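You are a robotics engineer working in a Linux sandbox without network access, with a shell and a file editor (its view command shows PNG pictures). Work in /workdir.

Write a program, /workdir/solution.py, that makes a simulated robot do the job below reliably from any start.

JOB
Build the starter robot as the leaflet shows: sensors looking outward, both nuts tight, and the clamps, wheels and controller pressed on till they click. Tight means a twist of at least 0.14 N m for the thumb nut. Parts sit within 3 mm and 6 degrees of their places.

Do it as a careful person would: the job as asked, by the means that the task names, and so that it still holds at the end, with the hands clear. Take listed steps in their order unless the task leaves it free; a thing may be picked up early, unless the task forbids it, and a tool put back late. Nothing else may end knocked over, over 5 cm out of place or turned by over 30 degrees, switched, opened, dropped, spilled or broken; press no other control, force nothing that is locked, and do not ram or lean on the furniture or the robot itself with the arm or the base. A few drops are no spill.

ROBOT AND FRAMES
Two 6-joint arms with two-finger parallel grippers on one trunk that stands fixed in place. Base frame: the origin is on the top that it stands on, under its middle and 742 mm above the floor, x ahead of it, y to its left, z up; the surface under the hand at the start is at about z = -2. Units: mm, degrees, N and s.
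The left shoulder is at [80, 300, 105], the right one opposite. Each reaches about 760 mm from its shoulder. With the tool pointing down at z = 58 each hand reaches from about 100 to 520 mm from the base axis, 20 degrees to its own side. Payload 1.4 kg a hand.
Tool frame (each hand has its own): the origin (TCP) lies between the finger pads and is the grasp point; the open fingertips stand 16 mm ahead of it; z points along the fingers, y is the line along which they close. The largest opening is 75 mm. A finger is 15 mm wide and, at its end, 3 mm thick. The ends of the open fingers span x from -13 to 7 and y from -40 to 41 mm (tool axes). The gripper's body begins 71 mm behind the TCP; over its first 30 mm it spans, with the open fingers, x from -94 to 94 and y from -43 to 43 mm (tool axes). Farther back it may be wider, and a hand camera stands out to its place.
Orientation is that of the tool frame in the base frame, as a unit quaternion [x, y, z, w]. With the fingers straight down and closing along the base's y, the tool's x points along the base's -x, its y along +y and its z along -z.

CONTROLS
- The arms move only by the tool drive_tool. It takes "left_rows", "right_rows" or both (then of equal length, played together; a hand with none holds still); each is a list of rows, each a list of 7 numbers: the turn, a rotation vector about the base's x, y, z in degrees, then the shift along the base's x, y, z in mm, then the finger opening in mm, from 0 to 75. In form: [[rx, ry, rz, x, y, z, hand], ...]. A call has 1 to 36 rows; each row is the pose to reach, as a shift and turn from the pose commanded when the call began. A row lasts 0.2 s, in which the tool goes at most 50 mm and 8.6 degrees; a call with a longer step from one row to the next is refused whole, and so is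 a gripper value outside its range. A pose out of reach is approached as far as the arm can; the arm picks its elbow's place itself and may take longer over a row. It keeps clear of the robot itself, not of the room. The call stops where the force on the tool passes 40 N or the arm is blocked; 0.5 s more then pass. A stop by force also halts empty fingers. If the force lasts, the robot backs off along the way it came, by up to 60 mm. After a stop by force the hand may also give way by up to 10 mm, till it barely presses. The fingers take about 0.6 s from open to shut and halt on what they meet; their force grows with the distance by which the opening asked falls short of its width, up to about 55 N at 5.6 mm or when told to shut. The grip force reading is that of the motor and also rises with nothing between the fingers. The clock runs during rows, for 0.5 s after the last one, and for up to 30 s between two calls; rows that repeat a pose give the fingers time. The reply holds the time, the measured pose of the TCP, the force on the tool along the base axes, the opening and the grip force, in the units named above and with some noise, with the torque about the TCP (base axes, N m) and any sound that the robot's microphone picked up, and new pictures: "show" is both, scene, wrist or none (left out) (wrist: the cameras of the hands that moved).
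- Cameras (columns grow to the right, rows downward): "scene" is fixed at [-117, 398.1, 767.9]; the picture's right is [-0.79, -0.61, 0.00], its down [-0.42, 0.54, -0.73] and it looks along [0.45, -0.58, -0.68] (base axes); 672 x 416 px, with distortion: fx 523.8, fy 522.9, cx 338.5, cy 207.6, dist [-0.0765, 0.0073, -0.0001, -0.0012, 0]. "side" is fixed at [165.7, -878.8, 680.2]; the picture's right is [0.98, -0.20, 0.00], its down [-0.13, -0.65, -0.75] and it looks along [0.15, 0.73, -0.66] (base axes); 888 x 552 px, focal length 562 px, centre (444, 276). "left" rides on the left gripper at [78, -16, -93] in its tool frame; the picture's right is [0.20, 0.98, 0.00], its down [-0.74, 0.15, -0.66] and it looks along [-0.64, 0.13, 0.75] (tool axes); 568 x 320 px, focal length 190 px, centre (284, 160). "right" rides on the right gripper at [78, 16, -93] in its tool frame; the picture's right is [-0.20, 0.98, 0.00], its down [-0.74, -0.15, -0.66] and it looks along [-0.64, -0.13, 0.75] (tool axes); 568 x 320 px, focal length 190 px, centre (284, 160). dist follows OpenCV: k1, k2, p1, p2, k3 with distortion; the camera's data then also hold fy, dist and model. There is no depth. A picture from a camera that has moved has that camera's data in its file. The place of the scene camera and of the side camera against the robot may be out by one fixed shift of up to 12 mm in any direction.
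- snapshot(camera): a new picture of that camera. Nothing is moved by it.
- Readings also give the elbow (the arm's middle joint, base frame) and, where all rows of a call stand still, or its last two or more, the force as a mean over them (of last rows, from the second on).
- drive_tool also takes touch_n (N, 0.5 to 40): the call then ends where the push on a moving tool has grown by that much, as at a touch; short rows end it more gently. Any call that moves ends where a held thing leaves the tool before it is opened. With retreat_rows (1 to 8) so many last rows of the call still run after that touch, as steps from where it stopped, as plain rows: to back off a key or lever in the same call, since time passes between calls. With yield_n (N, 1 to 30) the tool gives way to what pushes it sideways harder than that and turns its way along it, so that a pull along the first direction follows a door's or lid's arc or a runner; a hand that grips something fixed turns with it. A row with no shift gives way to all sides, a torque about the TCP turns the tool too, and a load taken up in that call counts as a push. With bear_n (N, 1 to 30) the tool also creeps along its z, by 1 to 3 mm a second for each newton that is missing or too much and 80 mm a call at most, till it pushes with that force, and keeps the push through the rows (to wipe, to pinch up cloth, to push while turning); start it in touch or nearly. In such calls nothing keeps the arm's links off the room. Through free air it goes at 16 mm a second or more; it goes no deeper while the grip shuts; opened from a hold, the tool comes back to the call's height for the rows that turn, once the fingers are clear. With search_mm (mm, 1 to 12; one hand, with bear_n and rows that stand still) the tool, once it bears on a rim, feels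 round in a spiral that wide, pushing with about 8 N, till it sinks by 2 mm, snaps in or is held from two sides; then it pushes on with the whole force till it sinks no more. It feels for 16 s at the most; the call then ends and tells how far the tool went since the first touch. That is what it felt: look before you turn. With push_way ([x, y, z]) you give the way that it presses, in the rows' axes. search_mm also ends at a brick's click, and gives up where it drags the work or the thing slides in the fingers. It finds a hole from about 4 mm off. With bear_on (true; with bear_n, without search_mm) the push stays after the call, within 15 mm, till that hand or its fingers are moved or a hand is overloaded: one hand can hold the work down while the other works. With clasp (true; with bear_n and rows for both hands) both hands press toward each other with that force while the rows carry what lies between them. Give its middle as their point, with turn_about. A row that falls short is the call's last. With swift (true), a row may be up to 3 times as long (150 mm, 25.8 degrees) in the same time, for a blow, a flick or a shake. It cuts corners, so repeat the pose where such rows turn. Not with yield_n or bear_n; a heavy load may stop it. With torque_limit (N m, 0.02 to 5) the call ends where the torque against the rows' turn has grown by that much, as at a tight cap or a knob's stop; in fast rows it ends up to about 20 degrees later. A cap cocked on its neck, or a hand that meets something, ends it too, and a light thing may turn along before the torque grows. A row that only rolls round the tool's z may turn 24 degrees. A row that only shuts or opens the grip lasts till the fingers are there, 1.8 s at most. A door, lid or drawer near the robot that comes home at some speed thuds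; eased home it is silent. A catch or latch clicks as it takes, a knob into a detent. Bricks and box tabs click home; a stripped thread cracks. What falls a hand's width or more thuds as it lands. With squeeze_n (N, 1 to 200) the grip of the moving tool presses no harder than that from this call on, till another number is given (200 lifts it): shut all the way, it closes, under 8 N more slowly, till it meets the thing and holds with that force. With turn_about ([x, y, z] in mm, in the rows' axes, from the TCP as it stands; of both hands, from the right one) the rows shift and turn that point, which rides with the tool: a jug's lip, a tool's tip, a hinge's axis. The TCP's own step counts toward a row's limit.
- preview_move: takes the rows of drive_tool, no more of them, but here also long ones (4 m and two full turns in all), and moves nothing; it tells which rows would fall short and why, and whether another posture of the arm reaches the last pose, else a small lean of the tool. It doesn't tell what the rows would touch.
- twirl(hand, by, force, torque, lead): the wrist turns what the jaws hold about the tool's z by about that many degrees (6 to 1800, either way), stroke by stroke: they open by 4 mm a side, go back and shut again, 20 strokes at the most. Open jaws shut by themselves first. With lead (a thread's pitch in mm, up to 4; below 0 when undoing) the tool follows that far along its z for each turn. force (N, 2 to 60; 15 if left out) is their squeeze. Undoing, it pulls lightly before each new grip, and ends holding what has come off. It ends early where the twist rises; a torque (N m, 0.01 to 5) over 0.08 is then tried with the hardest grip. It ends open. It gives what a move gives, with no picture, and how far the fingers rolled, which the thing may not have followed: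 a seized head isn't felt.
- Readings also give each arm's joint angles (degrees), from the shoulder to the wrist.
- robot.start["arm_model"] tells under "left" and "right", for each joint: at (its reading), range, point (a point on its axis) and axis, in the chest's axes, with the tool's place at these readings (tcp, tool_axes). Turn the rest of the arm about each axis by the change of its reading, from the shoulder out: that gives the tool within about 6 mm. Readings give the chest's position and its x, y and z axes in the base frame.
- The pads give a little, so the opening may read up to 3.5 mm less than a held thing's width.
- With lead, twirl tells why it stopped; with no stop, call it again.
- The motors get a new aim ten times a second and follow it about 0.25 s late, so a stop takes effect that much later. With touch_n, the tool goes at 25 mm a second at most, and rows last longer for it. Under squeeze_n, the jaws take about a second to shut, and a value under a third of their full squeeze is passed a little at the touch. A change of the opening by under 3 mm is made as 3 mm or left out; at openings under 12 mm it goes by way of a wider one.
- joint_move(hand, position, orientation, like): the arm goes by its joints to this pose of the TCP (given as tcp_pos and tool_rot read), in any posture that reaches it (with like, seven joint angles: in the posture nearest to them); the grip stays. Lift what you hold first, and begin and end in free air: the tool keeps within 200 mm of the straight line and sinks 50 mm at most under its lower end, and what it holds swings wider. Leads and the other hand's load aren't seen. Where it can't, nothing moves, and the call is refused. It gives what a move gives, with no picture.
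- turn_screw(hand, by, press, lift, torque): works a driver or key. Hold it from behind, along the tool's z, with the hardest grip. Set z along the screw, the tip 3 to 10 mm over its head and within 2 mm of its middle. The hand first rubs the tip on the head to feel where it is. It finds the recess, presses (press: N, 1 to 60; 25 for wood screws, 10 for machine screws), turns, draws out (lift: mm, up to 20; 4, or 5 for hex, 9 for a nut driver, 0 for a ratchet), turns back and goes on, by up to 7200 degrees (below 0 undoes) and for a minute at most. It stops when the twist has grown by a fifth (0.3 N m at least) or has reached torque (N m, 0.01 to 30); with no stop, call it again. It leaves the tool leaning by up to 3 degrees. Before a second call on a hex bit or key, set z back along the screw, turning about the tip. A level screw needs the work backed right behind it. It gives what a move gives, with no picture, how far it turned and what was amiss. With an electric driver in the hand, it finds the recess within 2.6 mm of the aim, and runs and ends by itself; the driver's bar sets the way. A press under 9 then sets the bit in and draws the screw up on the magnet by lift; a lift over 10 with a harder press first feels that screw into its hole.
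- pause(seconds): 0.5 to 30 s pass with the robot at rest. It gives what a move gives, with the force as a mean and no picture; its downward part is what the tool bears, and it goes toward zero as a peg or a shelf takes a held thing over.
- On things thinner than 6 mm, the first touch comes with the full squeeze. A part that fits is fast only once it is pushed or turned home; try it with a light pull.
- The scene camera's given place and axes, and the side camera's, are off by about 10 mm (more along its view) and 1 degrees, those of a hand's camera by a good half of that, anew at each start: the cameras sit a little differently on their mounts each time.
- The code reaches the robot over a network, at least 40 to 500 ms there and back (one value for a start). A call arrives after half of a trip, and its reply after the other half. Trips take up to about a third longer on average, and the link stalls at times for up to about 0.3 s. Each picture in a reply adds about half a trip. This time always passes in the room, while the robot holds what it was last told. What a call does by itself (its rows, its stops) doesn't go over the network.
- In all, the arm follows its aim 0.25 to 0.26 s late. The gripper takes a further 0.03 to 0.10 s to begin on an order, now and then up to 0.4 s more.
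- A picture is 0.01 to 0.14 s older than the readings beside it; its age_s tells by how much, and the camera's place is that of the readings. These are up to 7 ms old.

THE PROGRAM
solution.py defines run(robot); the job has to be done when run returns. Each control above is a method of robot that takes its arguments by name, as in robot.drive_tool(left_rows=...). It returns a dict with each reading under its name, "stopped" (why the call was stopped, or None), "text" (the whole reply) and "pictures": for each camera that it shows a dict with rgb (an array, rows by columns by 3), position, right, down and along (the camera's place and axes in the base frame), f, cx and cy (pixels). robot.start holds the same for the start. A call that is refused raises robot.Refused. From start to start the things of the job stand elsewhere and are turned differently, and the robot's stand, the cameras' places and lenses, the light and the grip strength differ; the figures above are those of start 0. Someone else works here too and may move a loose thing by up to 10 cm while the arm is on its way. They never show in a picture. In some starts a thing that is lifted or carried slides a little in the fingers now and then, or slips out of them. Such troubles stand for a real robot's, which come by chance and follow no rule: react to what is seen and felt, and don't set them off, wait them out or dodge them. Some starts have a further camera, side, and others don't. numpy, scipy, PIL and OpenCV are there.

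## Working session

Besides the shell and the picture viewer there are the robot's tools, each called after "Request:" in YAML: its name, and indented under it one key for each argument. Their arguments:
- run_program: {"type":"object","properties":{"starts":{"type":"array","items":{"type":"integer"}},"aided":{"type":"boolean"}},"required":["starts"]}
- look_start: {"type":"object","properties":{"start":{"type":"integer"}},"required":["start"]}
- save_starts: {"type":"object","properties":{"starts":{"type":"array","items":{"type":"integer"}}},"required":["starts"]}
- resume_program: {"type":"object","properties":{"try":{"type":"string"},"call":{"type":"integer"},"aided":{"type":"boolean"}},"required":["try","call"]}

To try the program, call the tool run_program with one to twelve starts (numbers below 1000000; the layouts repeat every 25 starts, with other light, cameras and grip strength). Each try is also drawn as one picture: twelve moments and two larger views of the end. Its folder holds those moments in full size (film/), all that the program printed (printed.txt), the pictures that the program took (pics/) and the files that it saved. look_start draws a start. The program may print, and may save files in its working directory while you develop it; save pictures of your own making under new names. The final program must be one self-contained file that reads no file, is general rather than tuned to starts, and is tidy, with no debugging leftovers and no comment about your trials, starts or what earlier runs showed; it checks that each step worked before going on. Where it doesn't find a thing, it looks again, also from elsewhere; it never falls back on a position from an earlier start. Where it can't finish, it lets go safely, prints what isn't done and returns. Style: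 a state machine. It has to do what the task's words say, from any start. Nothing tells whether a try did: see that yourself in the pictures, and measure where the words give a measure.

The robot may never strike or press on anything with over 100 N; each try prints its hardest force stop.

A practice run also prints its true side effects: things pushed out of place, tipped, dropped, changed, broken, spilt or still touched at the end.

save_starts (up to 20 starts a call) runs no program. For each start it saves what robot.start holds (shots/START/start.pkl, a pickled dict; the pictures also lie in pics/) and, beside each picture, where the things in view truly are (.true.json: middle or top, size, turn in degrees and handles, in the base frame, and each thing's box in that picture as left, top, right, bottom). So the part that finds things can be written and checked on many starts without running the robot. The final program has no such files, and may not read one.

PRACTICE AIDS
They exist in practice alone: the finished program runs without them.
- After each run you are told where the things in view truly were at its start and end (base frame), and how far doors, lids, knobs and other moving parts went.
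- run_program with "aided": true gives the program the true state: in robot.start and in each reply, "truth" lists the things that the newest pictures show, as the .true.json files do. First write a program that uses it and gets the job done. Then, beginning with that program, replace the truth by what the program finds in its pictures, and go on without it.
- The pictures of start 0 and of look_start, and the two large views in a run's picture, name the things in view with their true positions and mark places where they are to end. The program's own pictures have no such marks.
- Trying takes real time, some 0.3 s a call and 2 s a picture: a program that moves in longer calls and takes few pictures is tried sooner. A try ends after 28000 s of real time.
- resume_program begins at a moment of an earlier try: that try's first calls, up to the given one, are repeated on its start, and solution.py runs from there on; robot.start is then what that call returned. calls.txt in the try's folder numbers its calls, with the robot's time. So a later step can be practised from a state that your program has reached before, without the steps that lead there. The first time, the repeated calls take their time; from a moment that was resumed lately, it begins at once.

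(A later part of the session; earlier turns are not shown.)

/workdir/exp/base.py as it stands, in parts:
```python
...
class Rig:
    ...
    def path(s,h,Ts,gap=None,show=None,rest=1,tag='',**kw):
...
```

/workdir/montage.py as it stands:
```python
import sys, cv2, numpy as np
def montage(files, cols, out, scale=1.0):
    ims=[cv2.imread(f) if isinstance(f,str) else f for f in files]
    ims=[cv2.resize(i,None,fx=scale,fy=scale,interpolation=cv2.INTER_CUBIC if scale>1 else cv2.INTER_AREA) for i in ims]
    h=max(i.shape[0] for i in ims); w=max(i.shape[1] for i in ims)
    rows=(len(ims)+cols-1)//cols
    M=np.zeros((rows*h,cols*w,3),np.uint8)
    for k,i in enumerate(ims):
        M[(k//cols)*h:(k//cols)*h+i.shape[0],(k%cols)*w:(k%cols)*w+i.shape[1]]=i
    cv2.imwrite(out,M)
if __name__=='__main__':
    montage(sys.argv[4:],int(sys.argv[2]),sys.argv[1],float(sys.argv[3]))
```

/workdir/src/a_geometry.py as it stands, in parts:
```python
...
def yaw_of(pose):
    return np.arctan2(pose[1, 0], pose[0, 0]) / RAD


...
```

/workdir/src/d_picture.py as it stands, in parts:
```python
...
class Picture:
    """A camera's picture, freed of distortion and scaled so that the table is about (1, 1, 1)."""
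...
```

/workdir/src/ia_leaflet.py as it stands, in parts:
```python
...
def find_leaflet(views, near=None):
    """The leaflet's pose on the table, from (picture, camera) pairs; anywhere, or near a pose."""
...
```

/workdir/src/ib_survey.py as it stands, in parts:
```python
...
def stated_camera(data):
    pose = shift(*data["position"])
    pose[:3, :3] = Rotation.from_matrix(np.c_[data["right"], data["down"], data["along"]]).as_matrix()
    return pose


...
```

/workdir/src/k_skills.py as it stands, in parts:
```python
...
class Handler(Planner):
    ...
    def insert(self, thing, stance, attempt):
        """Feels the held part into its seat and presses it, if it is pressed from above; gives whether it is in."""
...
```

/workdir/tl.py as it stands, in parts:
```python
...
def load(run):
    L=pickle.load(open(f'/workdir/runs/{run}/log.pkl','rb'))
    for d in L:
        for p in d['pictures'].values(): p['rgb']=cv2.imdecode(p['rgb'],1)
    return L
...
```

```bash
cd /workdir && cat src/ia_leaflet.py && ls runs/067_start131 runs/067_start131/pics && cat runs/067_start131/printed.txt | tail -30; cat t_lf.py | head -60
```

```text
# ------------------------------------------------------------------ finding the leaflet, which the arms have to keep clear of


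def leaflet_ink(across, up):
    """How dark the print is at points of the sheet: its title and its twelve drawings."""
    ink = 0.25 * (np.abs(across + 80) < 113) * (np.abs(up - 286) < 11)
    for index, (y, x) in enumerate(itertools.product((215, 126, 46), (-150, -50, 50, 150))):
        radius, darkness = {0: (30, 0.75), 10: (37, 0.7), 11: (35, 0.7)}.get(index, (30, 0.36))
        ink = ink + darkness * np.clip((radius - np.hypot(across - x, up - y)) / 16 + 0.5, 0, 1)
    return ink


def leaflet_likeness(picture, camera, frames, backs, alongs):
    """How well the picture shows the leaflet's print, for each frame and each shift back from it and along it."""
    across, up = np.meshgrid(np.arange(alongs[0] - 250, alongs[-1] + 250, 10.0), np.arange(5, 300, 10.0))
    on_sheet = across.ravel() - alongs[:, None]
    inks, sheets = leaflet_ink(on_sheet, up.ravel()).T.astype(np.float32), (np.abs(on_sheet.T) < 210).astype(np.float32)
    red = cv2.GaussianBlur(picture.rgb[..., 0], None, 1.5)

    def likeness(frame):
        view = inv(camera) @ frame
        points = carry(view @ turn(x=60), np.dstack([across, up, 0 * up])) + backs[:, None, None, None] * view[:3, 1]
        strips = cv2.remap(red, np.vstack(picture.project(points)).astype(np.float32), None, cv2.INTER_LINEAR)
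        paper = cv2.morphologyEx(strips, cv2.MORPH_CLOSE, np.ones((1, 11)))
        dark, lit = (values.reshape(len(backs), -1) for values in (1 - strips / (paper + 0.01), np.clip(3 * paper - 0.9, 0, 1)))
        count, darks, ink = lit @ sheets + 1, lit * dark @ sheets, lit @ inks
        shared = np.maximum(lit * dark @ inks - darks * ink / count, 0)
        fit = shared ** 2 / (lit * dark ** 2 @ sheets - darks ** 2 / count + 1) / (lit @ inks ** 2 - ink ** 2 / count + 1)
        return count * fit ** 2 * (carry(turn(x=-60), inv(view)[:3, 3])[2] + 0.87 * backs > 40)[:, None]

    return np.array([likeness(frame) for frame in frames])


def find_leaflet(views, near=None):
    """The leaflet's pose on the table, from (picture, camera) pairs; anywhere, or near a pose."""
    if near is None:
        frames, backs, alongs = [turn(z=yaw) for yaw in range(-210, 31, 4)], np.arange(0, 750, 12.0), np.arange(-720, 721, 12.0)
    else:
        frames, backs, alongs = [near @ turn(z=yaw) for yaw in range(-10, 11)], np.arange(-60, 61, 4.0), np.arange(-140, 141, 4.0)
    scores = sum(leaflet_likeness(picture, camera, frames, backs, alongs) for picture, camera in views)
    frame, back, along = np.unravel_index(scores.argmax(), scores.shape)
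    return frames[frame] @ shift(alongs[along], backs[back]), scores.max()


runs/067_start131:
calls.txt
film
film.png
pics
printed.txt
solution.py

runs/067_start131/pics:
000_left.json
000_left.png
000_right.json
000_right.png
000_scene.json
000_scene.png
000_side.json
000_side.png
003_left.json
003_left.png
003_scene.json
003_scene.png
005_right.json
005_right.png
005_scene.json
005_scene.png
006_left.json
006_left.png
006_scene.json
006_scene.png
007_right.json
007_right.png
007_scene.json
007_scene.png
008_left.json
008_left.png
008_scene.json
008_scene.png
009_right.json
009_right.png
009_scene.json
009_scene.png
010_left.json
010_left.png
010_scene.json
010_scene.png
011_right.json
011_right.png
011_scene.json
011_scene.png
Setback: the leaflet was not found.
Traceback (most recent call last):
  File "solution.py", line 2819, in run
    builder.build(builder.orient)
    ~~~~~~~~~~~~~^^^^^^^^^^^^^^^^
  File "solution.py", line 2629, in build
    state = state()
  File "solution.py", line 2673, in seek_chassis
    self.survey([KINDS["chassis"]], 25)
    ~~~~~~~~~~~^^^^^^^^^^^^^^^^^^^^^^^^
  File "solution.py", line 1759, in survey
    viewpoints = self.viewpoints()
  File "solution.py", line 1647, in viewpoints
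    if (self.kit_area(tool[:3, 3]) > 0 and joint_room(arm.joints_for(tool)) > 2 and
        ~~~~~~~~~~~~~^^^^^^^^^^^^^
  File "solution.py", line 1624, in kit_area
    along, back, _ = np.moveaxis(carry(inv(self.pose(self.leaflet)), points), -1, 0)
                                           ~~~~~~~~~^^^^^^^^^^^^^^
  File "solution.py", line 1065, in pose
    return (arm.tool if arm else self.world.pose(thing.place)) @ thing.offset
                                                                 ^^^^^^^^^^^^
AttributeError: 'NoneType' object has no attribute 'offset'
# t_lf.py RUNGLOB : leaflet refinement with a wide search along its width
from off import *
for d in sorted(glob.glob('runs/'+sys.argv[1])):
  run=d[5:]
  try:
    first=min(int(re.findall(r'_(\d+).pkl',f)[0]) for f in glob.glob(d+'/state_*.pkl'))
    w,L=at(run,first)
  except Exception as e: continue
  ls=[(int(m[0]),np.array(m[1].split(),float),float(m[2]),m[3]) for m in re.findall(r'(\d+) leaflet \[(.*?)\] (\S+) (\d+)',open(d+'/dbg.txt').read())]
  if not ls: continue
  w.views=w.views[:2]; ns=[0,0]
  for n,(nm,a,r) in enumerate(L[:first+1]):
    if 'refused' in r or not n: continue
    w.take_in(r)
    for arm in w.arms:
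        if a.get('show') in('wrist','both') and arm.hand in r['pictures'] and arm.hand+'_rows' in a: w.views.append((arm,arm.joints,w.picture(arm,full(d,L,n)))); ns.append(n)
  allv=w.views; out=[]; final=w.pose(w.leaflet).copy()
  fixed=[(Picture(data),stated_camera(data)) for c,data in full(d,L,0)['pictures'].items() if c not in HANDS]
  def three(views,near):
    al=np.arange(-152,153,4.); sc=sum(leaflet_likeness(p,c,[near@turn(z=y) for y in range(-10,11,2)],np.arange(-60,61,6.),al) for p,c in views).max((0,1))
    return '/'.join(f'{sc[np.abs(al-k)<50].max():.0f}' for k in (-100,0,100))
  for n,xy,yaw,sc in ls:
    w.views=[v for v,k in zip(allv,ns) if k<=n]; w.world.put(w.leaflet.place,shift(*xy)@turn(z=yaw),0)
    views=sorted(w.hand_views(),key=lambda v:-w.leaflet_shown(*v))
    out.append(three(views[:7],w.pose(w.leaflet)))
  print(run,'fixed',[three([f],final) for f in fixed],*out,'all',three(views[:20],final),flush=True)
```

```bash
cd /workdir && cat > /tmp/m131.py <<'E'
import cv2,numpy as np
d='runs/067_start131/pics/'
ims=[cv2.resize(cv2.imread(d+n+'.png'),(672,416)) for n in('000_scene','000_side','005_scene','011_scene','000_left','000_right')]
cv2.imwrite('/tmp/a.png',np.vstack([np.hstack(ims[i:i+2]) for i in (0,2,4)]))
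E
python3 /tmp/m131.py; cat runs/067_start131/pics/003_left.json; cat runs/067_start131/calls.txt | cut -c1-200; cat tl.py; sed -n 1,60p src/d_picture.py
```

```text
{"position": [134.5, 282.5, 215.6], "right": [-0.191, 0.9807, 0.0412], "down": [0.8614, 0.1473, 0.4861], "along": [0.4706, 0.1283, -0.873], "f": 190.1, "cx": 284.0, "cy": 160.0, "age_s": 0.034}1 5.9 s joint_move
2 8.5 s drive_tool
3 10.6 s joint_move
4 13.1 s drive_tool
5 25.0 s drive_tool
6 27.7 s drive_tool
7 41.4 s drive_tool
8 44.3 s drive_tool
9 60.8 s drive_tool
10 63.8 s drive_tool
import sys,glob,pickle,os
for f in sorted(glob.glob('/workdir/src/*.py')): exec(compile(open(f).read(),f,'exec'))
from montage import montage
np.set_printoptions(precision=2,suppress=True,linewidth=200)
def load(run):
    L=pickle.load(open(f'/workdir/runs/{run}/log.pkl','rb'))
    for d in L:
        for p in d['pictures'].values(): p['rgb']=cv2.imdecode(p['rgb'],1)
    return L
def campose(p):
    T=np.eye(4);T[:3,0]=p['right'];T[:3,1]=p['down'];T[:3,2]=p['along'];T[:3,3]=p['position']
    u,_,v=np.linalg.svd(T[:3,:3]);T[:3,:3]=u@v
    return T
def proj(p,X):
    c=carry(inv(campose(p)),X);return c[...,:2]/c[...,2:]*p['f']+[p['cx'],p['cy']]
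def crop(im,c,r,s,g=1.0):
    M=np.array([[s,0,(r-c[0])*s],[0,s,(r-c[1])*s]],float)
    o=cv2.warpAffine(im,M,(int(2*r*s),int(2*r*s)),flags=cv2.INTER_CUBIC)
    return (255*(o[...,::-1]/255.)**g).astype(np.uint8)
def rd(d,h):
    T=shift(*d[h+'_tcp_pos']); T[:3,:3]=Rotation.from_quat(d[h+'_tool_rot']).as_matrix(); return T

def newlog(run):
    d=glob.glob(f'/workdir/runs/{run}*')[0] if not os.path.isdir(f'/workdir/runs/{run}') else f'/workdir/runs/{run}'
    return d,pickle.load(open(d+'/log.pkl','rb'))
def getpic(d,L,n,h):
    fs=sorted(glob.glob(f'{d}/pics/*_{h}.png'),key=lambda f:int(os.path.basename(f).split('_')[0])); ns=[i for i,e in enumerate(L) if h in e[2].get('pictures',{})]
    p=dict(L[n][2]['pictures'][h]); p['rgb']=cv2.imread(fs[ns.index(n)-len(ns)])[...,::-1].copy(); return p
def draw(p,scene,box,s,which=None,g=.8):
    pic=Picture(p); x0,y0,x1,y1=box
    im=(np.clip(pic.rgb*.72,0,1)**g*255).astype(np.uint8)[y0:y1,x0:x1,::-1]
    im=cv2.resize(im,None,fx=s,fy=s,interpolation=cv2.INTER_CUBIC)
    for i in (range(len(scene)) if which is None else which):
        if carry(scene[i][1],scene[i][0].middle)[2]<20: continue
        try: m=Match(pic,scene,i,np.array([0,0,-1.]),2,2.5)
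        except Exception: continue
        for q in (m.pixels+.5-(x0,y0))*s-.5: cv2.circle(im,tuple(np.rint(q).astype(int).tolist()),0 if s<3 else 1,[(0,255,0),(255,0,255),(0,0,255),(255,255,0)][i%4],-1)
    return im
# ------------------------------------------------------------------ matching solids with a picture

OPPONENT = np.array([[1 / 3, 1 / 3, 1 / 3], [1, -1, 0], [0.5, 0.5, -1]], np.float32)


def tones(colours):
    """Log brightness, red against green and yellow against blue."""
    return np.log(colours + 0.06) @ OPPONENT.T


class Picture:
    """A camera's picture, freed of distortion and scaled so that the table is about (1, 1, 1)."""

    def __init__(self, data):
        some = data["rgb"][::3, ::3].reshape(-1, 3).astype(float)
        pale = some[np.argsort(2 * some.min(1) - some.max(1))[len(some) * 3 // 5:]]
        white = np.maximum(np.median(pale, 0), 20)
        self.rgb = (data["rgb"] / white).astype(np.float32)
        self.f, self.centre = data["f"], np.array([data["cx"], data["cy"]]) - 0.5
        if "dist" in data:
            lens = np.array([[self.f, 0, self.centre[0]], [0, self.f, self.centre[1]], [0, 0, 1]])
            self.rgb = cv2.undistort(self.rgb, lens, np.array(data["dist"], float))
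        self.size = np.array(self.rgb.shape[1::-1])

    def project(self, points):
        return points[..., :2] / np.maximum(points[..., 2:], 1e-3) * self.f + self.centre

    def rays(self, pixels):
        return np.c_[(pixels - self.centre) / self.f, np.ones(len(pixels))]

    def holds(self, pixels, margin=2):
        return ((pixels > margin) & (pixels < self.size - 1 - margin)).all(-1)

    def sample(self, pixels):
        return cv2.remap(self.rgb, pixels.astype(np.float32), None, cv2.INTER_CUBIC, borderMode=cv2.BORDER_REPLICATE)


def render(scene, rays, up):
    """What the rays meet among (solid, pose) pairs: its index or -1, its depth and its shaded colour."""
    nearest, owner, colour = np.full(len(rays), 1e-4), np.full(len(rays), -1), np.ones((len(rays), 3))
    for index, (solid, pose) in enumerate(scene):
        nearness, faces = solid.cast(pose, rays)
        hit = np.flatnonzero(nearness > nearest)
        light = 0.62 + solid.normals[faces[hit]] @ (pose[:3, :3].T @ (0.28 * up - (0, 0, 0.13)))
        nearest[hit], owner[hit], colour[hit] = nearness[hit], index, solid.colours[faces[hit]] * light[:, None]
    return owner, 1 / nearest, colour


class Match:
    """The edges that one solid of a scene should show, and the edges that the picture has near them."""

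    PITCH = 0.5

    def __init__(self, picture, scene, index, up, reach, gloss=0.0):
        solid, pose = scene[index]
        self.picture, self.reach = picture, reach
        edges, shares = solid.outline(pose, 2 / picture.f)
        points = solid.on_edges(edges, shares)
        seen = carry(pose, points)
        pixels = picture.project(seen)
```

View /tmp/a.png

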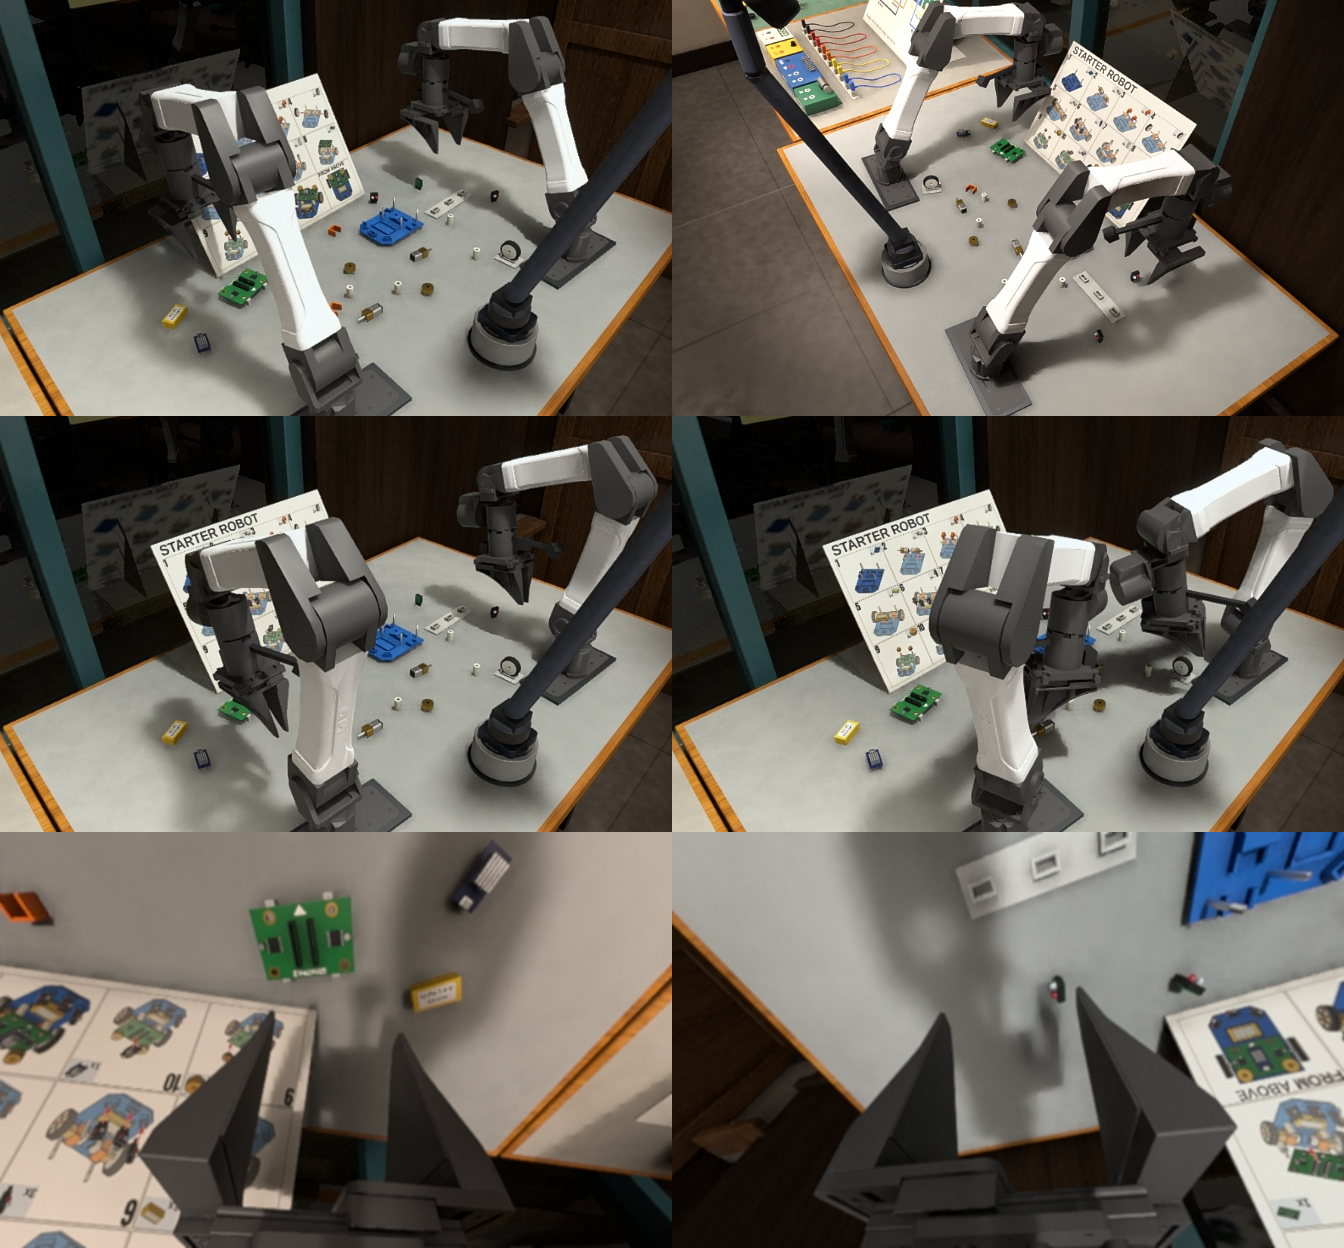

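```bash
cd /workdir && cat > /tmp/t131.py <<'E'
import sys; sys.path.insert(0,'/workdir')
from tl import *
import json
d='runs/067_start131/pics/'
def P(n):
    p=json.load(open(d+n+'.json')); p['rgb']=cv2.imread(d+n+'.png')[...,::-1].copy(); return p
print({k:v for k,v in P('000_scene').items() if k!='rgb'}); print({k:v for k,v in P('000_side').items() if k!='rgb'})
V={n:(Picture(P(n)),stated_camera(P(n))) for n in('000_scene','000_side','000_left','000_right','011_scene')}
for n,v in V.items():
    pose,s=find_leaflet([v]); print(n,pose[:3,3],yaw_of(pose),s)
pose,s=find_leaflet(list(V.values())[:4]); print(pose[:3,3],yaw_of(pose),s)
for n,v in V.items():
    p2,s=find_leaflet([v],pose); print(n,p2[:3,3],yaw_of(p2),s)
p2,s=find_leaflet(list(V.values())[:4],pose); print(p2[:3,3],yaw_of(p2),s)
E
time python3 /tmp/t131.py; cat runs/067_start131/calls.txt
```

```text
{'position': [-304.3, 563.6, 635.7], 'right': [-0.6218, -0.7832, 0.0], 'down': [-0.4199, 0.3333, -0.8442], 'along': [0.6611, -0.5249, -0.5361], 'f': 523.8, 'cx': 338.5, 'cy': 207.6, 'fy': 522.9, 'dist': [-0.0765, 0.0073, -0.0001, -0.0012, 0], 'model': 'radial', 'age_s': 0.046}
{'position': [-152.7, -814.2, 1010.0], 'right': [0.9006, -0.4347, 0.0], 'down': [-0.3113, -0.6449, -0.698], 'along': [0.3034, 0.6286, -0.7161], 'f': 758.3, 'cx': 444.0, 'cy': 276.0, 'age_s': 0.033}
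000_scene [550.99 310.32   0.  ] -94.0 34.343983
000_side [448.22  87.23   0.  ] -82.0 81.00526
000_left [494.66 360.35   0.  ] -82.0 25.595018
000_right [487.45  82.2    0.  ] -86.0 62.968613
011_scene [808.32 282.11   0.  ] -102.0 54.49127
[462.76  73.83   0.  ] -78.0 97.000854
000_scene [450.77  54.64   0.  ] -76.99999999999999 32.464813
000_side [449.16  88.49   0.  ] -83.99999999999999 99.48773
000_left [457.7 -10.4   0. ] -88.0 14.602777
000_right [463.46  69.89   0.  ] -80.0 71.58033
011_scene [451.86  67.42   0.  ] -78.0 46.869675
[462.    77.75   0.  ] -79.0 118.272736
1 5.9 s joint_move
2 8.5 s drive_tool
3 10.6 s joint_move
4 13.1 s drive_tool
5 25.0 s drive_tool
6 27.7 s drive_tool
7 41.4 s drive_tool
8 44.3 s drive_tool
9 60.8 s drive_tool
10 63.8 s drive_tool
real	0m12.002s
user	0m21.635s
sys	0m1.522s
```

View /workdir/runs/067_start126/film.png

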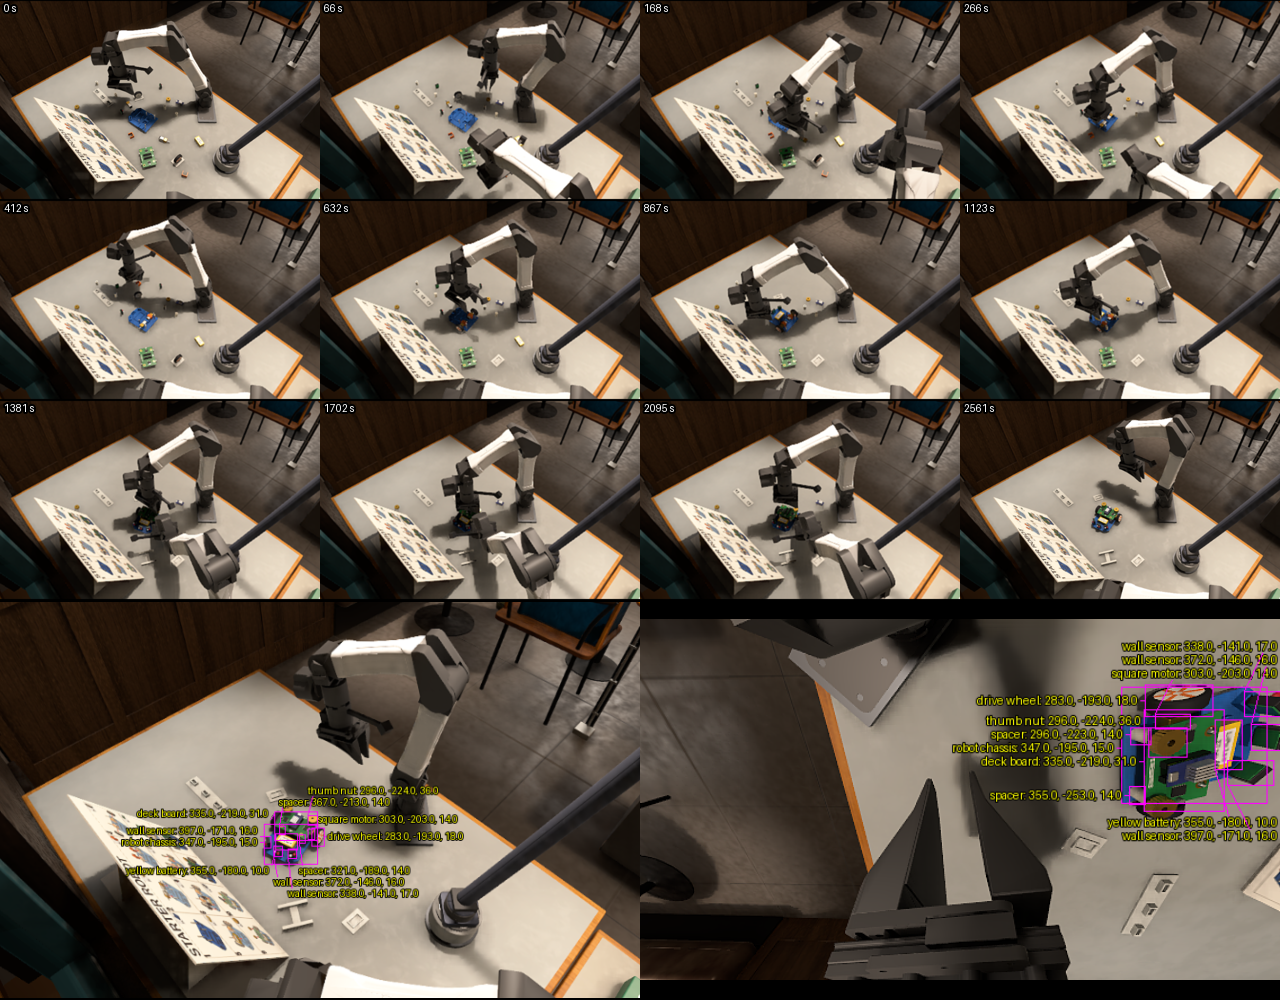

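```bash
cd /workdir && cat src/l_fastening.py; cat runs/067_start126/printed.txt
```

```text
# ------------------------------------------------------------------ making parts fast

SNUG_TWIST, TIGHT_TWIST, THREAD = 0.11, 0.26, 6.05 * 360
LEAST_STROKES = (10, 7, 5, 4)
TIP_CORNERS = ((-5, 0, 16), (6, 0, 16))


class Fastener(Handler):
    def squeeze_on(self, wheel):
        """Presses a wheel home between its hub and the back of its motor."""
        motors = [thing for thing in self.fitted if thing.kind is KINDS["motor"]]
        motor = min(motors, key=lambda thing: length(apart(thing.offset, wheel.offset)[3:]))
        stance = self.stance_at(AXLE_ENDS, self.pose(motor))
        arm = stance.arm
        self.straddle(self.chassis, stance, motor.offset)
        for force in (20, 35, 55):
            if not self.clicked:
                self.touch_look(arm, arm.grip(0, squeeze_n=force, show="wrist"))
                log("  squeezed", force, arm.gap, truth(self, wheel))
        width = arm.gap + 1
        self.release(arm, width)
        self.inspect(arm, wheel)
        if width < 46 and not wheel.home:
            raise Lost(wheel)

    def press_on(self, thing):
        """Presses a part from above with the shut fingertips till it clicks, or once if it has no catch."""
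        top = shift(*carry(thing.offset, thing.kind.solid.middle)[:2], carry(thing.offset, thing.kind.solid.corners)[:, 2].max())
        stance, force = self.stance_at(FINGERTIPS, self.pose(self.chassis) @ top), 24
        arm, corners = stance.arm, carry(stance.twin @ stance.grasp.tool, TIP_CORNERS)
        lowest = np.average(corners, 0, np.exp(-3 * corners[:, 2]))
        self.straddle(self.chassis, stance, top @ shift(*(1.5 * scatter(thing.tries // 2) - lowest)[:2]))
        lag = arm.lag
        arm.move(shift(z=-lowest[2] - CREEP - 1.5) @ arm.tool, 2)
        for _ in range(3 if thing.seat.hold else 1):
            if not self.clicked:
                force = self.press(arm, thing.seat, lag, force)
                log("  pressed", round(force), to_step(inv(self.pose(self.chassis) @ top) @ arm.tool @ shift(z=16))[3:] + (0, 0, thing.proud), truth(self, thing))
        self.inspect(arm, thing)

    def press_again(self, thing):
        """Takes hold of a part that stands proud of its seat and presses it in."""
        stance = self.stance_at(thing.kind, self.pose(thing), thing)
        arm = stance.arm
        self.straddle(self.chassis, stance, between(thing.seat.pose, thing.offset, 0.7))
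        lag = arm.lag
        arm.grip(0, squeeze_n=45)
        if abs(arm.gap - stance.grasp.pinch.width) > 4:
            arm.grip(stance.gap)
            self.withdraw(arm)
            raise Lost(thing)
        self.press(arm, thing.seat, lag, 20 + 4 * thing.tries if thing.seat.snug else 12)
        thing.offset = between(thing.seat.pose, thing.offset, 0.6)
        self.release(arm, stance.grasp.pinch.width)
        self.inspect(arm, thing)

    def bracing(self, helper, nut):
        """The stance in which the helper holds the chassis down and leaves the most room over the nut, or None."""
        middle, worker = self.middle(nut), self.other(helper)
        forearm = np.linspace(middle[:2], BASE[worker.hand][:2], 8)
        stations = [Station(self, BRACE, self.pose(self.chassis) @ spot, self.obstacles()) for spot in BRACE_SPOTS]
        for station in stations:
            hull = (station.tools[..., :3, :3] @ HAND_POINTS[::3].T + station.tools[..., :3, 3:]).swapaxes(-1, -2) - middle
            near = np.hypot(length(hull[..., :2]), 3 * np.maximum(45 - hull[..., 2], 0)).min(-1)
            wrist = length((station.tools @ WRIST)[..., None, :2] - forearm).min(-1)
            crowding = np.maximum(125 - near, 0) / 2 + np.maximum(210 - wrist, 0) / 3
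            station.surcharge([crowding if arm is helper else np.inf for arm in self.arms])
        return best_stance(stations)

    def nut_tool(self, nut, angle):
        return self.pose(self.chassis) @ nut.seat.pose @ turn(z=-angle) @ ON_THREAD.tool

    def stroke(self, brace, nut):
        """The longest run of angles through which the hand that does not brace can turn the nut."""
        arm, obstacles, gap = self.other(brace.arm), self.obstacles(nut), ON_THREAD.pinch.gap
        links = link_points(brace.arm.hand, brace.arm.joints_for(brace.tool))[:-6, None]

        def clear_of_helper(tool):
            return (self.clearance(arm, tool, gap, [(HAND, brace.tool)]) > 12 and
                    length(link_points(arm.hand, arm.joints_for(tool))[:-6] - links).min() > 130 + 12 * bool(arm.bumps))

        def free(tool):
            return (joint_room(arm.joints_for(tool)) > 6 and self.clearance(arm, tool, gap, obstacles) > -1 and
                    clear_of_helper(tool) and clear_of_helper(tool @ shift(z=-HOVER)))

        marks = "".join("x" if free(self.nut_tool(nut, angle)) else "-" for angle in range(0, 360, 8))
        return 8 * np.arange(*max(re.finditer("x*", 2 * marks), key=lambda run: len(run[0])).span())

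    def plan_turning(self, nut):
        """The brace that leaves the longest stroke, and that stroke."""
        braces = filter(None, (self.bracing(arm, nut) for arm in self.arms))
        return max(((brace, self.stroke(brace, nut)) for brace in braces), key=lambda way: len(way[1]), default=(None, []))

    def turning_cost(self, chassis):
        """How toilsome the loose nuts would be to turn with the chassis at this pose."""
        with self.world.supposing(self.chassis.place, chassis):
            strokes = [len(self.plan_turning(nut)[1]) for nut in self.fitted if nut.seat.hold == "thread" and not nut.home]
        return sum(max(150 / (stroke + 0.5) - 9, 0) for stroke in strokes)

    def twist(self, arm, nut, angles):
        """Turns a nut through one stroke, in ever smaller steps as it comes down and grows tight, and lets go."""
        lag, angle, twists = arm.lag, angles[0], [0]
        arm.grip(0, squeeze_n=200)
        if abs(arm.gap - ON_THREAD.pinch.width) > 4:
            arm.grip(ON_THREAD.pinch.gap)
            raise Lost(nut) if self.setbacks > 4 * bool(nut.screwed) else Trouble("the fingers missed the nut")
        while angle < angles[-1] and not nut.home:
            step = min(3 if nut.twist > SNUG_TWIST else max(THREAD - 150 - nut.screwed, 16), angles[-1] - angle)
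            postures = [arm.joints_for(self.nut_tool(nut, mark)) for mark in np.linspace(angle, angle + step, int(step / 8.1) + 2)]
            arm.send([joints + lag + arm.strain(joints, self.middle(nut), (0, 0, -2)) for joints in postures])
            angle, nut.screwed, nut.twist = angle + step, nut.screwed + step, max(arm.torque[2], nut.twist - 0.02)
            twists.append(arm.torque[2])
            nut.home = np.mean(twists[-2:]) > TIGHT_TWIST
        log("  twist", len(twists) - 1, np.mean(twists[-2:]))
        arm.send([arm.joints + lag], ON_THREAD.pinch.gap)

    def turn_back(self, arm, nut, angles):
        """Lifts the open fingers off a nut, turns them back to the start of their stroke and sets them on again."""
        over = shift(z=-15)
        marks = [arm.joints_for(arm.tool @ over)] + [arm.joints_for(self.nut_tool(nut, angle) @ over) for angle in angles[::-1]]
        marks = [joints for joints in marks[:-1] if joints[5] <= marks[0][5]] + marks[-1:]
        postures = arm.line(arm.tool @ over, 5)
        postures += [joints for pair in zip(marks, marks[1:]) for joints in postures_between(arm.hand, *pair, 48)]
        if self.touch_look(arm, arm.send(np.add(postures + marks[-1:], arm.free_lag), show="wrist"))[self.chassis] < 0.8 * SEEN:
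            raise Trouble("the chassis gave way")
        arm.settle(self.nut_tool(nut, angles[0]) @ over, 4)
        arm.settle(self.nut_tool(nut, angles[0]), 2)
        log("    ", truth(self, nut))

    def screw_down(self, nut):
        """Turns a nut down stroke by stroke till it is tight, while the other hand holds the chassis."""
        brace, angles = self.plan_turning(nut)
        log("brace", brace and (brace.arm.hand, round(brace.cost)), 8 * len(angles))
        if len(angles) < LEAST_STROKES[self.slides]:
            raise Awkward("the two hands have no room at the nut")
        helper, arm = brace.arm, self.other(brace.arm)
        self.straddle(self.chassis, brace, inv(self.pose(self.chassis)) @ brace.station.pose)
        lag, helper.busy = helper.lag, True
        helper.ease(lag + helper.strain(helper.joints, carry(helper.tool, (0, 0, 16)), (0, 0, -18)))
        self.world.loosen(self.chassis.place, 2)
        self.straddle(self.chassis, Stance(None, arm, ON_THREAD, turn(z=-angles[0]), ON_THREAD.pinch.gap), nut.seat.pose)
        braced, most = helper.tool, max(nut.screwed, THREAD) + 360
        self.twist(arm, nut, angles)
        while not nut.home and nut.screwed < most and length(apart(braced, helper.tool)[3:]) < 12:
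            angles = [angle for angle in angles if joint_room(arm.joints_for(self.nut_tool(nut, angle))) > 4]
            if len(angles) < 3:
                break
            self.turn_back(arm, nut, angles)
            self.twist(arm, nut, angles)
        self.touch_look(arm, self.withdraw(arm))
        helper.ease(lag)
        helper.move(shift(z=20) @ helper.tool @ shift(z=-5), 5)
        self.touch_look(helper, self.withdraw(helper))
        helper.busy = False
        if nut.home:
            nut.offset = nut.seat.pose


Setback: the two hands have no room at the nut.
Setback: the fingers missed the nut.
Setback: the chassis gave way.
The starter robot is built.
```

```bash
cd /workdir && cat src/k_skills.py | sed -n 1,330p
```

```text
# ------------------------------------------------------------------ taking, setting down and fitting parts

HARDEST, GENTLE = 32.0, 4.0
HOME, BESIDE, CREEP = 1.7, 5.5, 1.0


def scatter(count):
    """The points of a spiral that fills the plane evenly, from its middle out."""
    return np.sqrt(count) * np.cos(2.4 * count + np.array([0, np.pi / 2, 0]))


class Handler(Planner):
    aside = trim = np.zeros(3)

    def watch(self, arm, reply, thing, first=False):
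        """Takes in a picture that has to show the thing, and what the arm holds."""
        supports = self.look(arm, reply, thing)
        if first and thing is not self.chassis and supports[thing]:
            if (half := self.half_turn(arm, Picture(reply["pictures"][arm.hand]), thing)) is not None:
                self.turn_about(thing, half)
                raise Trouble(f"the {thing.kind.name} faces the other way")
        for wanted in (arm.held, thing):
            if wanted and supports[wanted] * (2 if wanted is arm.held else self.lenience(wanted.kind) + 0.1 * len(self.failed[1:5])) < SEEN:
                raise Lost(wanted)
        return supports

    def straddle(self, thing, stance, pose):
        """Brings the open fingers round the pinch of a stance at a pose in the frame of a thing."""
        arm, pinch = stance.arm, stance.grasp.pinch

        def tool(back):
            return self.over_floor(self.pose(thing) @ pose @ stance.twin @ stance.grasp.tool, pinch) @ shift(z=-back)

        self.watch(arm, self.travel(arm, arm.posture(tool(HOVER)), stance.gap, show="wrist"), thing, first=True)
        self.watch(arm, arm.move(tool(30), 12, show="wrist"), thing)
        arm.settle(tool(22), 2.5)
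        self.watch(arm, arm.move(tool(11), 5, show="wrist"), thing)
        if not arm.settle(tool(CREEP)) < 6:
            raise Trouble(f"something keeps the fingers from the {thing.kind.name}")

    def pick(self, thing, stance):
        arm, pinch = stance.arm, stance.grasp.pinch
        self.straddle(thing, stance, SAME)
        self.look(arm, arm.grip(pinch.width + 5, show="wrist"), thing)
        arm.grip(0, squeeze_n=45 if thing.kind.solid is NUT else 30)
        if arm.gap > pinch.width + 3:
            arm.grip(stance.gap)
            arm.settle(shift(z=3.5) @ arm.tool)
            arm.grip(0)
        pads = shift(z=-PAD) @ inv(arm.tool) @ self.pose(thing) @ stance.twin @ stance.grasp.tool @ shift(z=PAD)
        if not -4 < arm.gap - pinch.width < 2:
            arm.grip(stance.gap)
            raise Lost(thing)
        self.odd *= 1 - around(self.middle(thing), 25)
        if thing.kind.name + " stand" in KINDS and thing.offset is SAME:
            self.things.append(Thing(KINDS[thing.kind.name + " stand"], thing.place, SAME))
        pads = to_pose(to_step(pads) * (0, 1, 0, 1, 0, 1))
        arm.held, arm.grasp, thing.place = thing, stance.grasp, None
        arm.first_hold = thing.offset = shift(z=PAD) @ pads @ shift(z=-PAD) @ inv(stance.grasp.tool)
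        arm.move(shift(z=12) @ arm.tool @ shift(z=-3), 5)
        self.watch(arm, arm.move(shift(z=10) @ arm.tool @ shift(z=-25), show="wrist"), thing)
        log(" picked", round(arm.gap - pinch.width, 1), to_step(thing.offset @ stance.grasp.tool))

    def release(self, arm, width):
        """Opens the fingers as far as leaves them the most room on both their sides."""
        arm.held, obstacles = None, self.obstacles(arm.held)
        gap = max(np.ceil(width + np.arange(1.2, 10)),
                  key=lambda gap: min(self.clearance(arm, arm.tool, gap, obstacles), (gap - width) / 2) - abs(gap - width - 5) / 50)
        arm.grip(gap)
        log(" release", gap - width, round(arm.gap - gap, 1))
        if arm.gap < gap - 1:
            self.work_loose(arm, width)

    def work_loose(self, arm, width):
        """Frees fingers that have opened against something: tries smaller openings till the chassis stays behind as they rise."""
        start, play = arm.tool, arm.gap - width
        for share in (0.7, 0.95, 0.4):
            arm.grip(0)
            before = self.touch_look(arm, arm.grip(width + 0.2 + share * play, show="wrist"))[self.chassis]
            if self.touch_look(arm, arm.move(start @ shift(z=-13), 4, show="wrist"))[self.chassis] >= 0.75 * before:
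                return
            arm.move(start, 4)

    def height(self, thing):
        """How far over the table a thing's lowest point is."""
        return carry(self.pose(thing), thing.kind.solid.corners)[:, 2].min() - self.world.table

    def set_down(self, thing, stance):
        """Puts the held part on the table at a station."""
        arm, station = stance.arm, stance.station

        def tool(height):
            return shift(z=height) @ station.pose @ stance.twin @ inv(thing.offset)

        self.watch(arm, self.travel(arm, arm.joints_for(tool(40)), show="wrist"), thing)
        self.watch(arm, arm.move(tool(9), 10, show="wrist"), thing)
        arm.move(tool(4), 3)
        lag = arm.lag
        arm.move(shift(z=-self.height(thing) - 4) @ arm.tool, 2.5)
        arm.ease((lag + arm.lag) / 2)
        log(" set", round(self.height(thing), 1))
        if self.height(thing) > 4 + 2 * self.setbacks:
            self.odd += (self.shown + 1) * around(self.middle(thing), 15)
            raise Trouble(f"something lies where the {thing.kind.name} was to be put")
        lies = shift(*self.middle(thing)[:2] - carry(station.lies, thing.kind.solid.middle)[:2]) @ station.lies
        arm.grip(0, squeeze_n=GENTLE)
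        thing.place, thing.offset = self.world.new_place(), station.rest
        self.world.put(thing.place, lies @ inv(station.rest), (3, 3, 4))
        self.release(arm, stance.grasp.pinch.width)
        arm.ease(lag)
        self.look_after(arm, self.withdraw(arm), thing)

    def look_after(self, arm, reply, thing):
        """Sees how a part lies that was let go on the table, if need be from other sides too."""
        self.upset.add(thing.kind)
        support = self.look(arm, reply, thing)[thing]
        if support < WELL_SEEN:
            log(" looking after", thing.kind.name)
            thing.belief, thing.lead = 0.3, 0
            self.unseen += 3 * around(self.middle(thing), 40)
            self.world.loosen(thing.place, (8, 8, 20))
            self.survey([thing.kind], 4, lambda: thing.sure)
            if support > SEEN and all(length(self.middle(other) - self.middle(thing)) > 45 for other in self.all_of(thing.kind)):
                thing.belief = 0.5
                self.things.append(thing)

    def slide(self, here, there):
        """Slides the chassis over the table by a part of it."""
        arm, start, pinch = here.arm, self.pose(self.chassis), here.grasp.pinch
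        offset = inv(start) @ here.station.pose
        self.straddle(self.chassis, here, offset)
        arm.grip(0, squeeze_n=20)
        start, goal, lag = self.pose(self.chassis), there.station.pose @ inv(offset), arm.lag
        hold, count = inv(start) @ arm.tool, int(np.abs(apart(start, goal)).max() / 4) + 2
        postures = [arm.joints_for(between(start, goal, share) @ hold) for share in np.linspace(0, 1, count)]
        arm.send([joints + lag + arm.strain(joints, self.world.tool(arm.hand, joints)[:3, 3], (0, 0, -2)) for joints in postures])
        self.world.put(self.chassis.place, arm.tool @ inv(hold), (3, 3, 4))
        self.release(arm, max(arm.gap + 1, pinch.width))
        arm.ease(lag)
        self.watch(arm, self.withdraw(arm), self.chassis)

    def drag(self, thing, stance, step):
        """Draws a part over the table, pinched by the very fingertips."""
        arm = stance.arm
        self.straddle(thing, stance, inv(self.pose(thing)) @ stance.station.pose)
        lag, start = arm.lag, arm.tool
        arm.grip(0, squeeze_n=20)
        if arm.gap > 2:
            arm.play(arm.line(shift(*step) @ arm.tool, 4))
        self.world.put(thing.place, shift(*apart(start, arm.tool)[3:5]) @ self.world.pose(thing.place), (4, 4, 12))
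        log(" dragged", arm.gap, step, apart(start, arm.tool)[3:])
        arm.move(shift(z=start[2, 3] - arm.tool[2, 3] - 3) @ arm.tool, 2.5)
        arm.grip(0, squeeze_n=GENTLE)
        arm.grip(stance.gap)
        arm.ease(lag)
        self.look_after(arm, arm.move(shift(z=25) @ arm.tool @ shift(z=-20), 8, show="wrist"), thing)

    def rake(self, thing, stance, step):
        """Lowers a fingertip behind a part and pushes that over the table."""
        arm, middle = stance.arm, self.middle(thing)

        def tool(up, back=0):
            return shift(*self.middle(thing) - middle + (0, 0, up)) @ self.over_floor(stance.tool, stance.grasp.pinch) @ shift(z=-back)

        self.look(arm, self.travel(arm, arm.posture(tool(15, HOVER)), stance.gap, show="wrist"), thing)
        self.look(arm, arm.move(tool(15, 25), 8, show="wrist"), thing)
        for up in (14, 0):
            arm.settle(tool(up), 2.5)
        arm.move(shift(*3 * unit(step)) @ tool(-3), 2.5)
        arm.play(arm.line(shift(*step) @ arm.tool, 4))
        self.world.put(thing.place, shift(*0.6 * step) @ self.world.pose(thing.place), (6, 6, 15))
        log(" raked", step)
        self.look_after(arm, arm.move(shift(z=25) @ arm.tool @ shift(z=-20), 8, show="wrist"), thing)

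    def aim(self, seat, height, snuggle=-1.0):
        """The shift of a part that is so far short of its seat, and so far toward a wall that guides it in."""
        return np.dot((height, snuggle), (seat.way, seat.wall)) + np.cross(seat.way, self.aside) + self.trim

    def seat_tool(self, thing, stance, *shortfall):
        """The tool's pose with the held part short of its seat."""
        seat = stance.station.seat
        return self.pose(self.chassis) @ shift(*self.aim(seat, *shortfall)) @ seat.pose @ stance.twin @ inv(thing.offset)

    def seat_error(self, thing, stance):
        """The turn and shift of the held part from its seat, in the chassis' axes."""
        middle = shift(*thing.kind.solid.middle)
        return apart(stance.station.seat.pose @ stance.twin @ middle, inv(self.pose(self.chassis)) @ self.pose(thing) @ middle)

    def seat_height(self, thing, stance):
        return self.seat_error(thing, stance)[3:] @ stance.station.seat.way

    def feel_table(self, thing, stance):
        """Stands a held wheel on the table before its shaft, where it is at the shaft's height."""
        arm, seat = stance.arm, stance.station.seat
        for height in (12, 3):
            self.watch(arm, arm.move(shift(z=height) @ self.seat_tool(thing, stance, seat.entry + 7), 6, show="wrist"), self.chassis)
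        lag = arm.lag
        arm.move(shift(z=-self.seat_error(thing, stance)[5] - 5) @ arm.tool, 2.5)
        self.watch(arm, arm.ease(lag, show="wrist"), self.chassis)
        self.trim = np.array([0, 0, self.seat_error(thing, stance)[5] + 0.5])
        log(" table", self.trim, arm.force, truth(self, thing, stance))

    def line_up(self, thing, stance):
        """Brings the held part to just short of where it meets its seat."""
        arm, seat = stance.arm, stance.station.seat
        if seat.hold == "shaft":
            self.feel_table(thing, stance)
        for height in (9, 4.5, 1.8, 4, 1.8, 4, 1.8)[bool(self.aside.any() or self.trim.any()):]:
            self.watch(arm, arm.move(self.seat_tool(thing, stance, seat.entry + height), 6, show="wrist"), self.chassis)
            miss = self.seat_error(thing, stance)[3:] - self.aim(seat, seat.entry)
            if height < 2 and length(np.cross(miss, seat.way)) < 0.8:
                break
        if length(miss) > 7:
            raise Awkward(f"something is in the way of the {thing.kind.name}")
        log(" above", self.seat_error(thing, stance), truth(self, thing, stance))

    def touch_look(self, arm, reply, *fitted):
        """Takes in a picture after a touch that may have shifted the chassis."""
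        self.world.loosen(self.chassis.place, 1.5)
        return self.look(arm, reply, self.chassis, *fitted, slips=SLIPS[:2])

    def sink(self, thing, stance, lag):
        """Lets the held part into its seat as far as it goes under a light push; gives how far it has yet to go."""
        arm, seat, before = stance.arm, stance.station.seat, np.inf
        while seat.snug - 1 < (height := self.seat_height(thing, stance)) < before - 1:
            snuggle = -1 if height > seat.entry - 1.3 else 2.5 * (height > seat.snug + 0.5)
            before, postures = height, arm.line(self.seat_tool(thing, stance, min(height, seat.entry + 1) - 5, snuggle), 2)
            self.touch_look(arm, arm.send(np.add(postures + postures[-1:], lag), show="wrist"))
            log("  in", self.seat_error(thing, stance), arm.force, truth(self, thing, stance))
        return height

    def felt_miss(self, thing, stance):
        """The shift from its seat of a held part that rests on a rim, whose height tells how far it is from the camera."""
        arm, seat, axes = stance.arm, stance.station.seat, self.pose(self.chassis)[:3, :3]
        ray = unit(self.middle(thing) - arm.camera[:3, 3]) @ axes
        ray *= ray @ seat.way / ((ray @ seat.way) ** 2 + 0.1)
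        rise = np.clip(min(np.subtract((*seat.rims, seat.snug), self.seat_height(thing, stance)), key=abs), -4, 4)
        slight = np.clip(rise, -1.3, 1.3)
        if abs(rise) < 4 and seat.way[2]:
            step = shift(*(rise - slight) * axes @ ray @ arm.tool[:3, :3])
            arm.first_hold, thing.offset = step @ arm.first_hold, step @ thing.offset
        return self.seat_error(thing, stance)[3:] - self.trim + slight * ray * (abs(rise) < 4) * seat.way[2]

    def sweep(self, thing, stance, count):
        """Slides the held part, which rests on a rim, across the middle of its seat, each time a little differently."""
        arm, seat, start, axes = stance.arm, stance.station.seat, stance.arm.tool, self.pose(self.chassis)[:3, :3]
        miss, borne = self.felt_miss(thing, stance) + 0.3 * scatter(count + 0.1), arm.force[2]
        snuggle = 1.5 * np.sign(seat.entry - 1.3 - miss @ seat.way)
        across = axes @ (np.cross(seat.way, np.cross(seat.way, miss)) + np.multiply(seat.wall, snuggle))
        for _ in range(9):
            arm.play(arm.line(shift(*unit(across) * 2.2) @ arm.tool, 1.2))
            if apart(start, arm.tool)[3:] @ unit(across) > length(across) + 0.9 or arm.force[2] > borne + 4:
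                break
        log("  wiggled", self.seat_error(thing, stance), arm.force, truth(self, thing, stance))

    def press(self, arm, seat, lag, force):
        """Presses with about this force, or less if the chassis slides away, and lets off again; gives the force to try next."""
        foot, before, joints = carry(self.pose(self.chassis), seat.foot), arm.tool, arm.joints
        lead = arm.strain(joints, foot, self.pose(self.chassis)[:3, :3] @ seat.push)

        def dragged():
            return (carry(arm.tool @ inv(before), foot) - foot)[:2]

        for stage in [*range(13, int(force) - 2, 7)] * bool(seat.slant) + [force]:
            arm.ease(joints + lag + stage * lead - arm.joints)
            if length(dragged()) > 8:
                break
        felt = length(arm.force)
        reply = arm.ease(lag, show="wrist")
        if length(dragged()) > 3:
            self.world.put(self.chassis.place, shift(*dragged()) @ self.pose(self.chassis), 2)
        self.touch_look(arm, reply)
        return min(stage * min(1.35, HARDEST / (felt + 1)), 1.15 * HARDEST)

    def insert(self, thing, stance, attempt):
        """Feels the held part into its seat and presses it, if it is pressed from above; gives whether it is in."""
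        arm, seat = stance.arm, stance.station.seat
        lag, force, presses = arm.lag, 15 if seat.snug else 6, 0
        for count in range(7):
            height = self.sink(thing, stance, lag)
            astray = count == 0 and self.seat_error(thing, stance)[3:] @ seat.wall < -1
            if not seat.short and height < seat.snug + 2.5 and not astray:
                harder = self.press(arm, seat, lag, force)
                log("  pushed", self.seat_error(thing, stance), round(force), truth(self, thing, stance))
                height = self.seat_height(thing, stance)
                if height < seat.snug + 1.2:
                    force, presses = harder, presses + 1
                thing.home = self.clicked if seat.hold else height < HOME and presses >= seat.presses[0]
            if length(np.cross(self.seat_error(thing, stance)[3:], seat.way)) > BESIDE and not self.clicked:
                return self.back_out(thing, stance, lag)
            guided = (seat.short or height > seat.snug + 2.5) and self.guided(thing, stance, count)
            if (thing.home or guided or presses == seat.presses[1] or count > 1 + presses or
                    (seat.short and height < self.deepest(thing, stance) + 1.2)):
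                break
            if height > max(HOME, seat.snug - 1.5):
                self.sweep(thing, stance, count + 2 * attempt)
        arm.ease(lag)
        return thing.home or guided or height < self.deepest(thing, stance) + 1.5 + attempt * (not seat.snug)

    def back_out(self, thing, stance, lag):
        """Draws a held part that has gone down beside its seat straight out again."""
        arm, seat, thing.home = stance.arm, stance.station.seat, False
        way = self.pose(self.chassis)[:3, :3] @ seat.way * (seat.entry + 6 - self.seat_height(thing, stance))
        log("  beside")
        arm.ease(lag)
        arm.move(shift(*way) @ arm.tool, 4)
        return False

    def guided(self, thing, stance, sweeps):
        """Whether the held part is so far in, or so well lined up, that it slides on by itself once it is let go."""
        seat, miss = stance.station.seat, self.seat_error(thing, stance)[3:]
        return miss @ seat.way < seat.rims[-1] - 6.5 or (seat.hold == "hooks" and sweeps > 0 and miss[2] < 9.5 and abs(miss[0]) < 0.8)

    def deepest(self, thing, stance):
        """How far short of its seat the held part is when it binds, or when the fingers meet what is built."""
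        arm, seat, built = stance.arm, stance.station.seat, [(part.kind, self.pose(part)) for part in self.fitted]
        return next((height for height in np.arange(seat.snug, seat.snug + 4, 0.5)
                     if self.clearance(arm, self.seat_tool(thing, stance, height), arm.gap, built) > -0.5), seat.snug)

    def withdraw(self, arm):
        """Draws the opened fingers out of the work."""
        goal = arm.tool @ shift(z=-45)
        reply = arm.move(goal, 8, show="wrist")
        return arm.move(goal, 8, show="wrist") if reply["stopped"] else reply

    def fit(self, thing, stance):
        """Puts the held part into its seat and lets go."""
        arm, seat = stance.arm, stance.station.seat
        self.clicked, self.aside, self.trim = False, np.zeros(3), np.zeros(3)
        hover = shift(z=25) @ self.seat_tool(thing, stance, seat.entry + 3)
```

```bash
cd /workdir && cat > /tmp/m126.py <<'E'
import cv2,numpy as np,glob,sys,os
d=sys.argv[1]; a,b,s=map(int,sys.argv[2:5])
fs=sorted(glob.glob(f'runs/{d}/pics/*t.png'),key=lambda f:int(os.path.basename(f).split('_')[0]))
print(len(fs))
fs=fs[a:b:s]; ims=[]
for i,f in enumerate(fs):
    im=cv2.imread(f)[60:240,160:400].copy(); cv2.putText(im,str(a+i*s)+' '+os.path.basename(f)[:-4],(2,12),0,.4,(0,255,255),1); ims.append(im)
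while len(ims)%7: ims.append(ims[0]*0)
cv2.imwrite('/tmp/a.png',np.vstack([np.hstack(ims[i:i+7]) for i in range(0,len(ims),7)]))
E
python3 /tmp/m126.py 067_start126 20 188 4
```

```text
488
```

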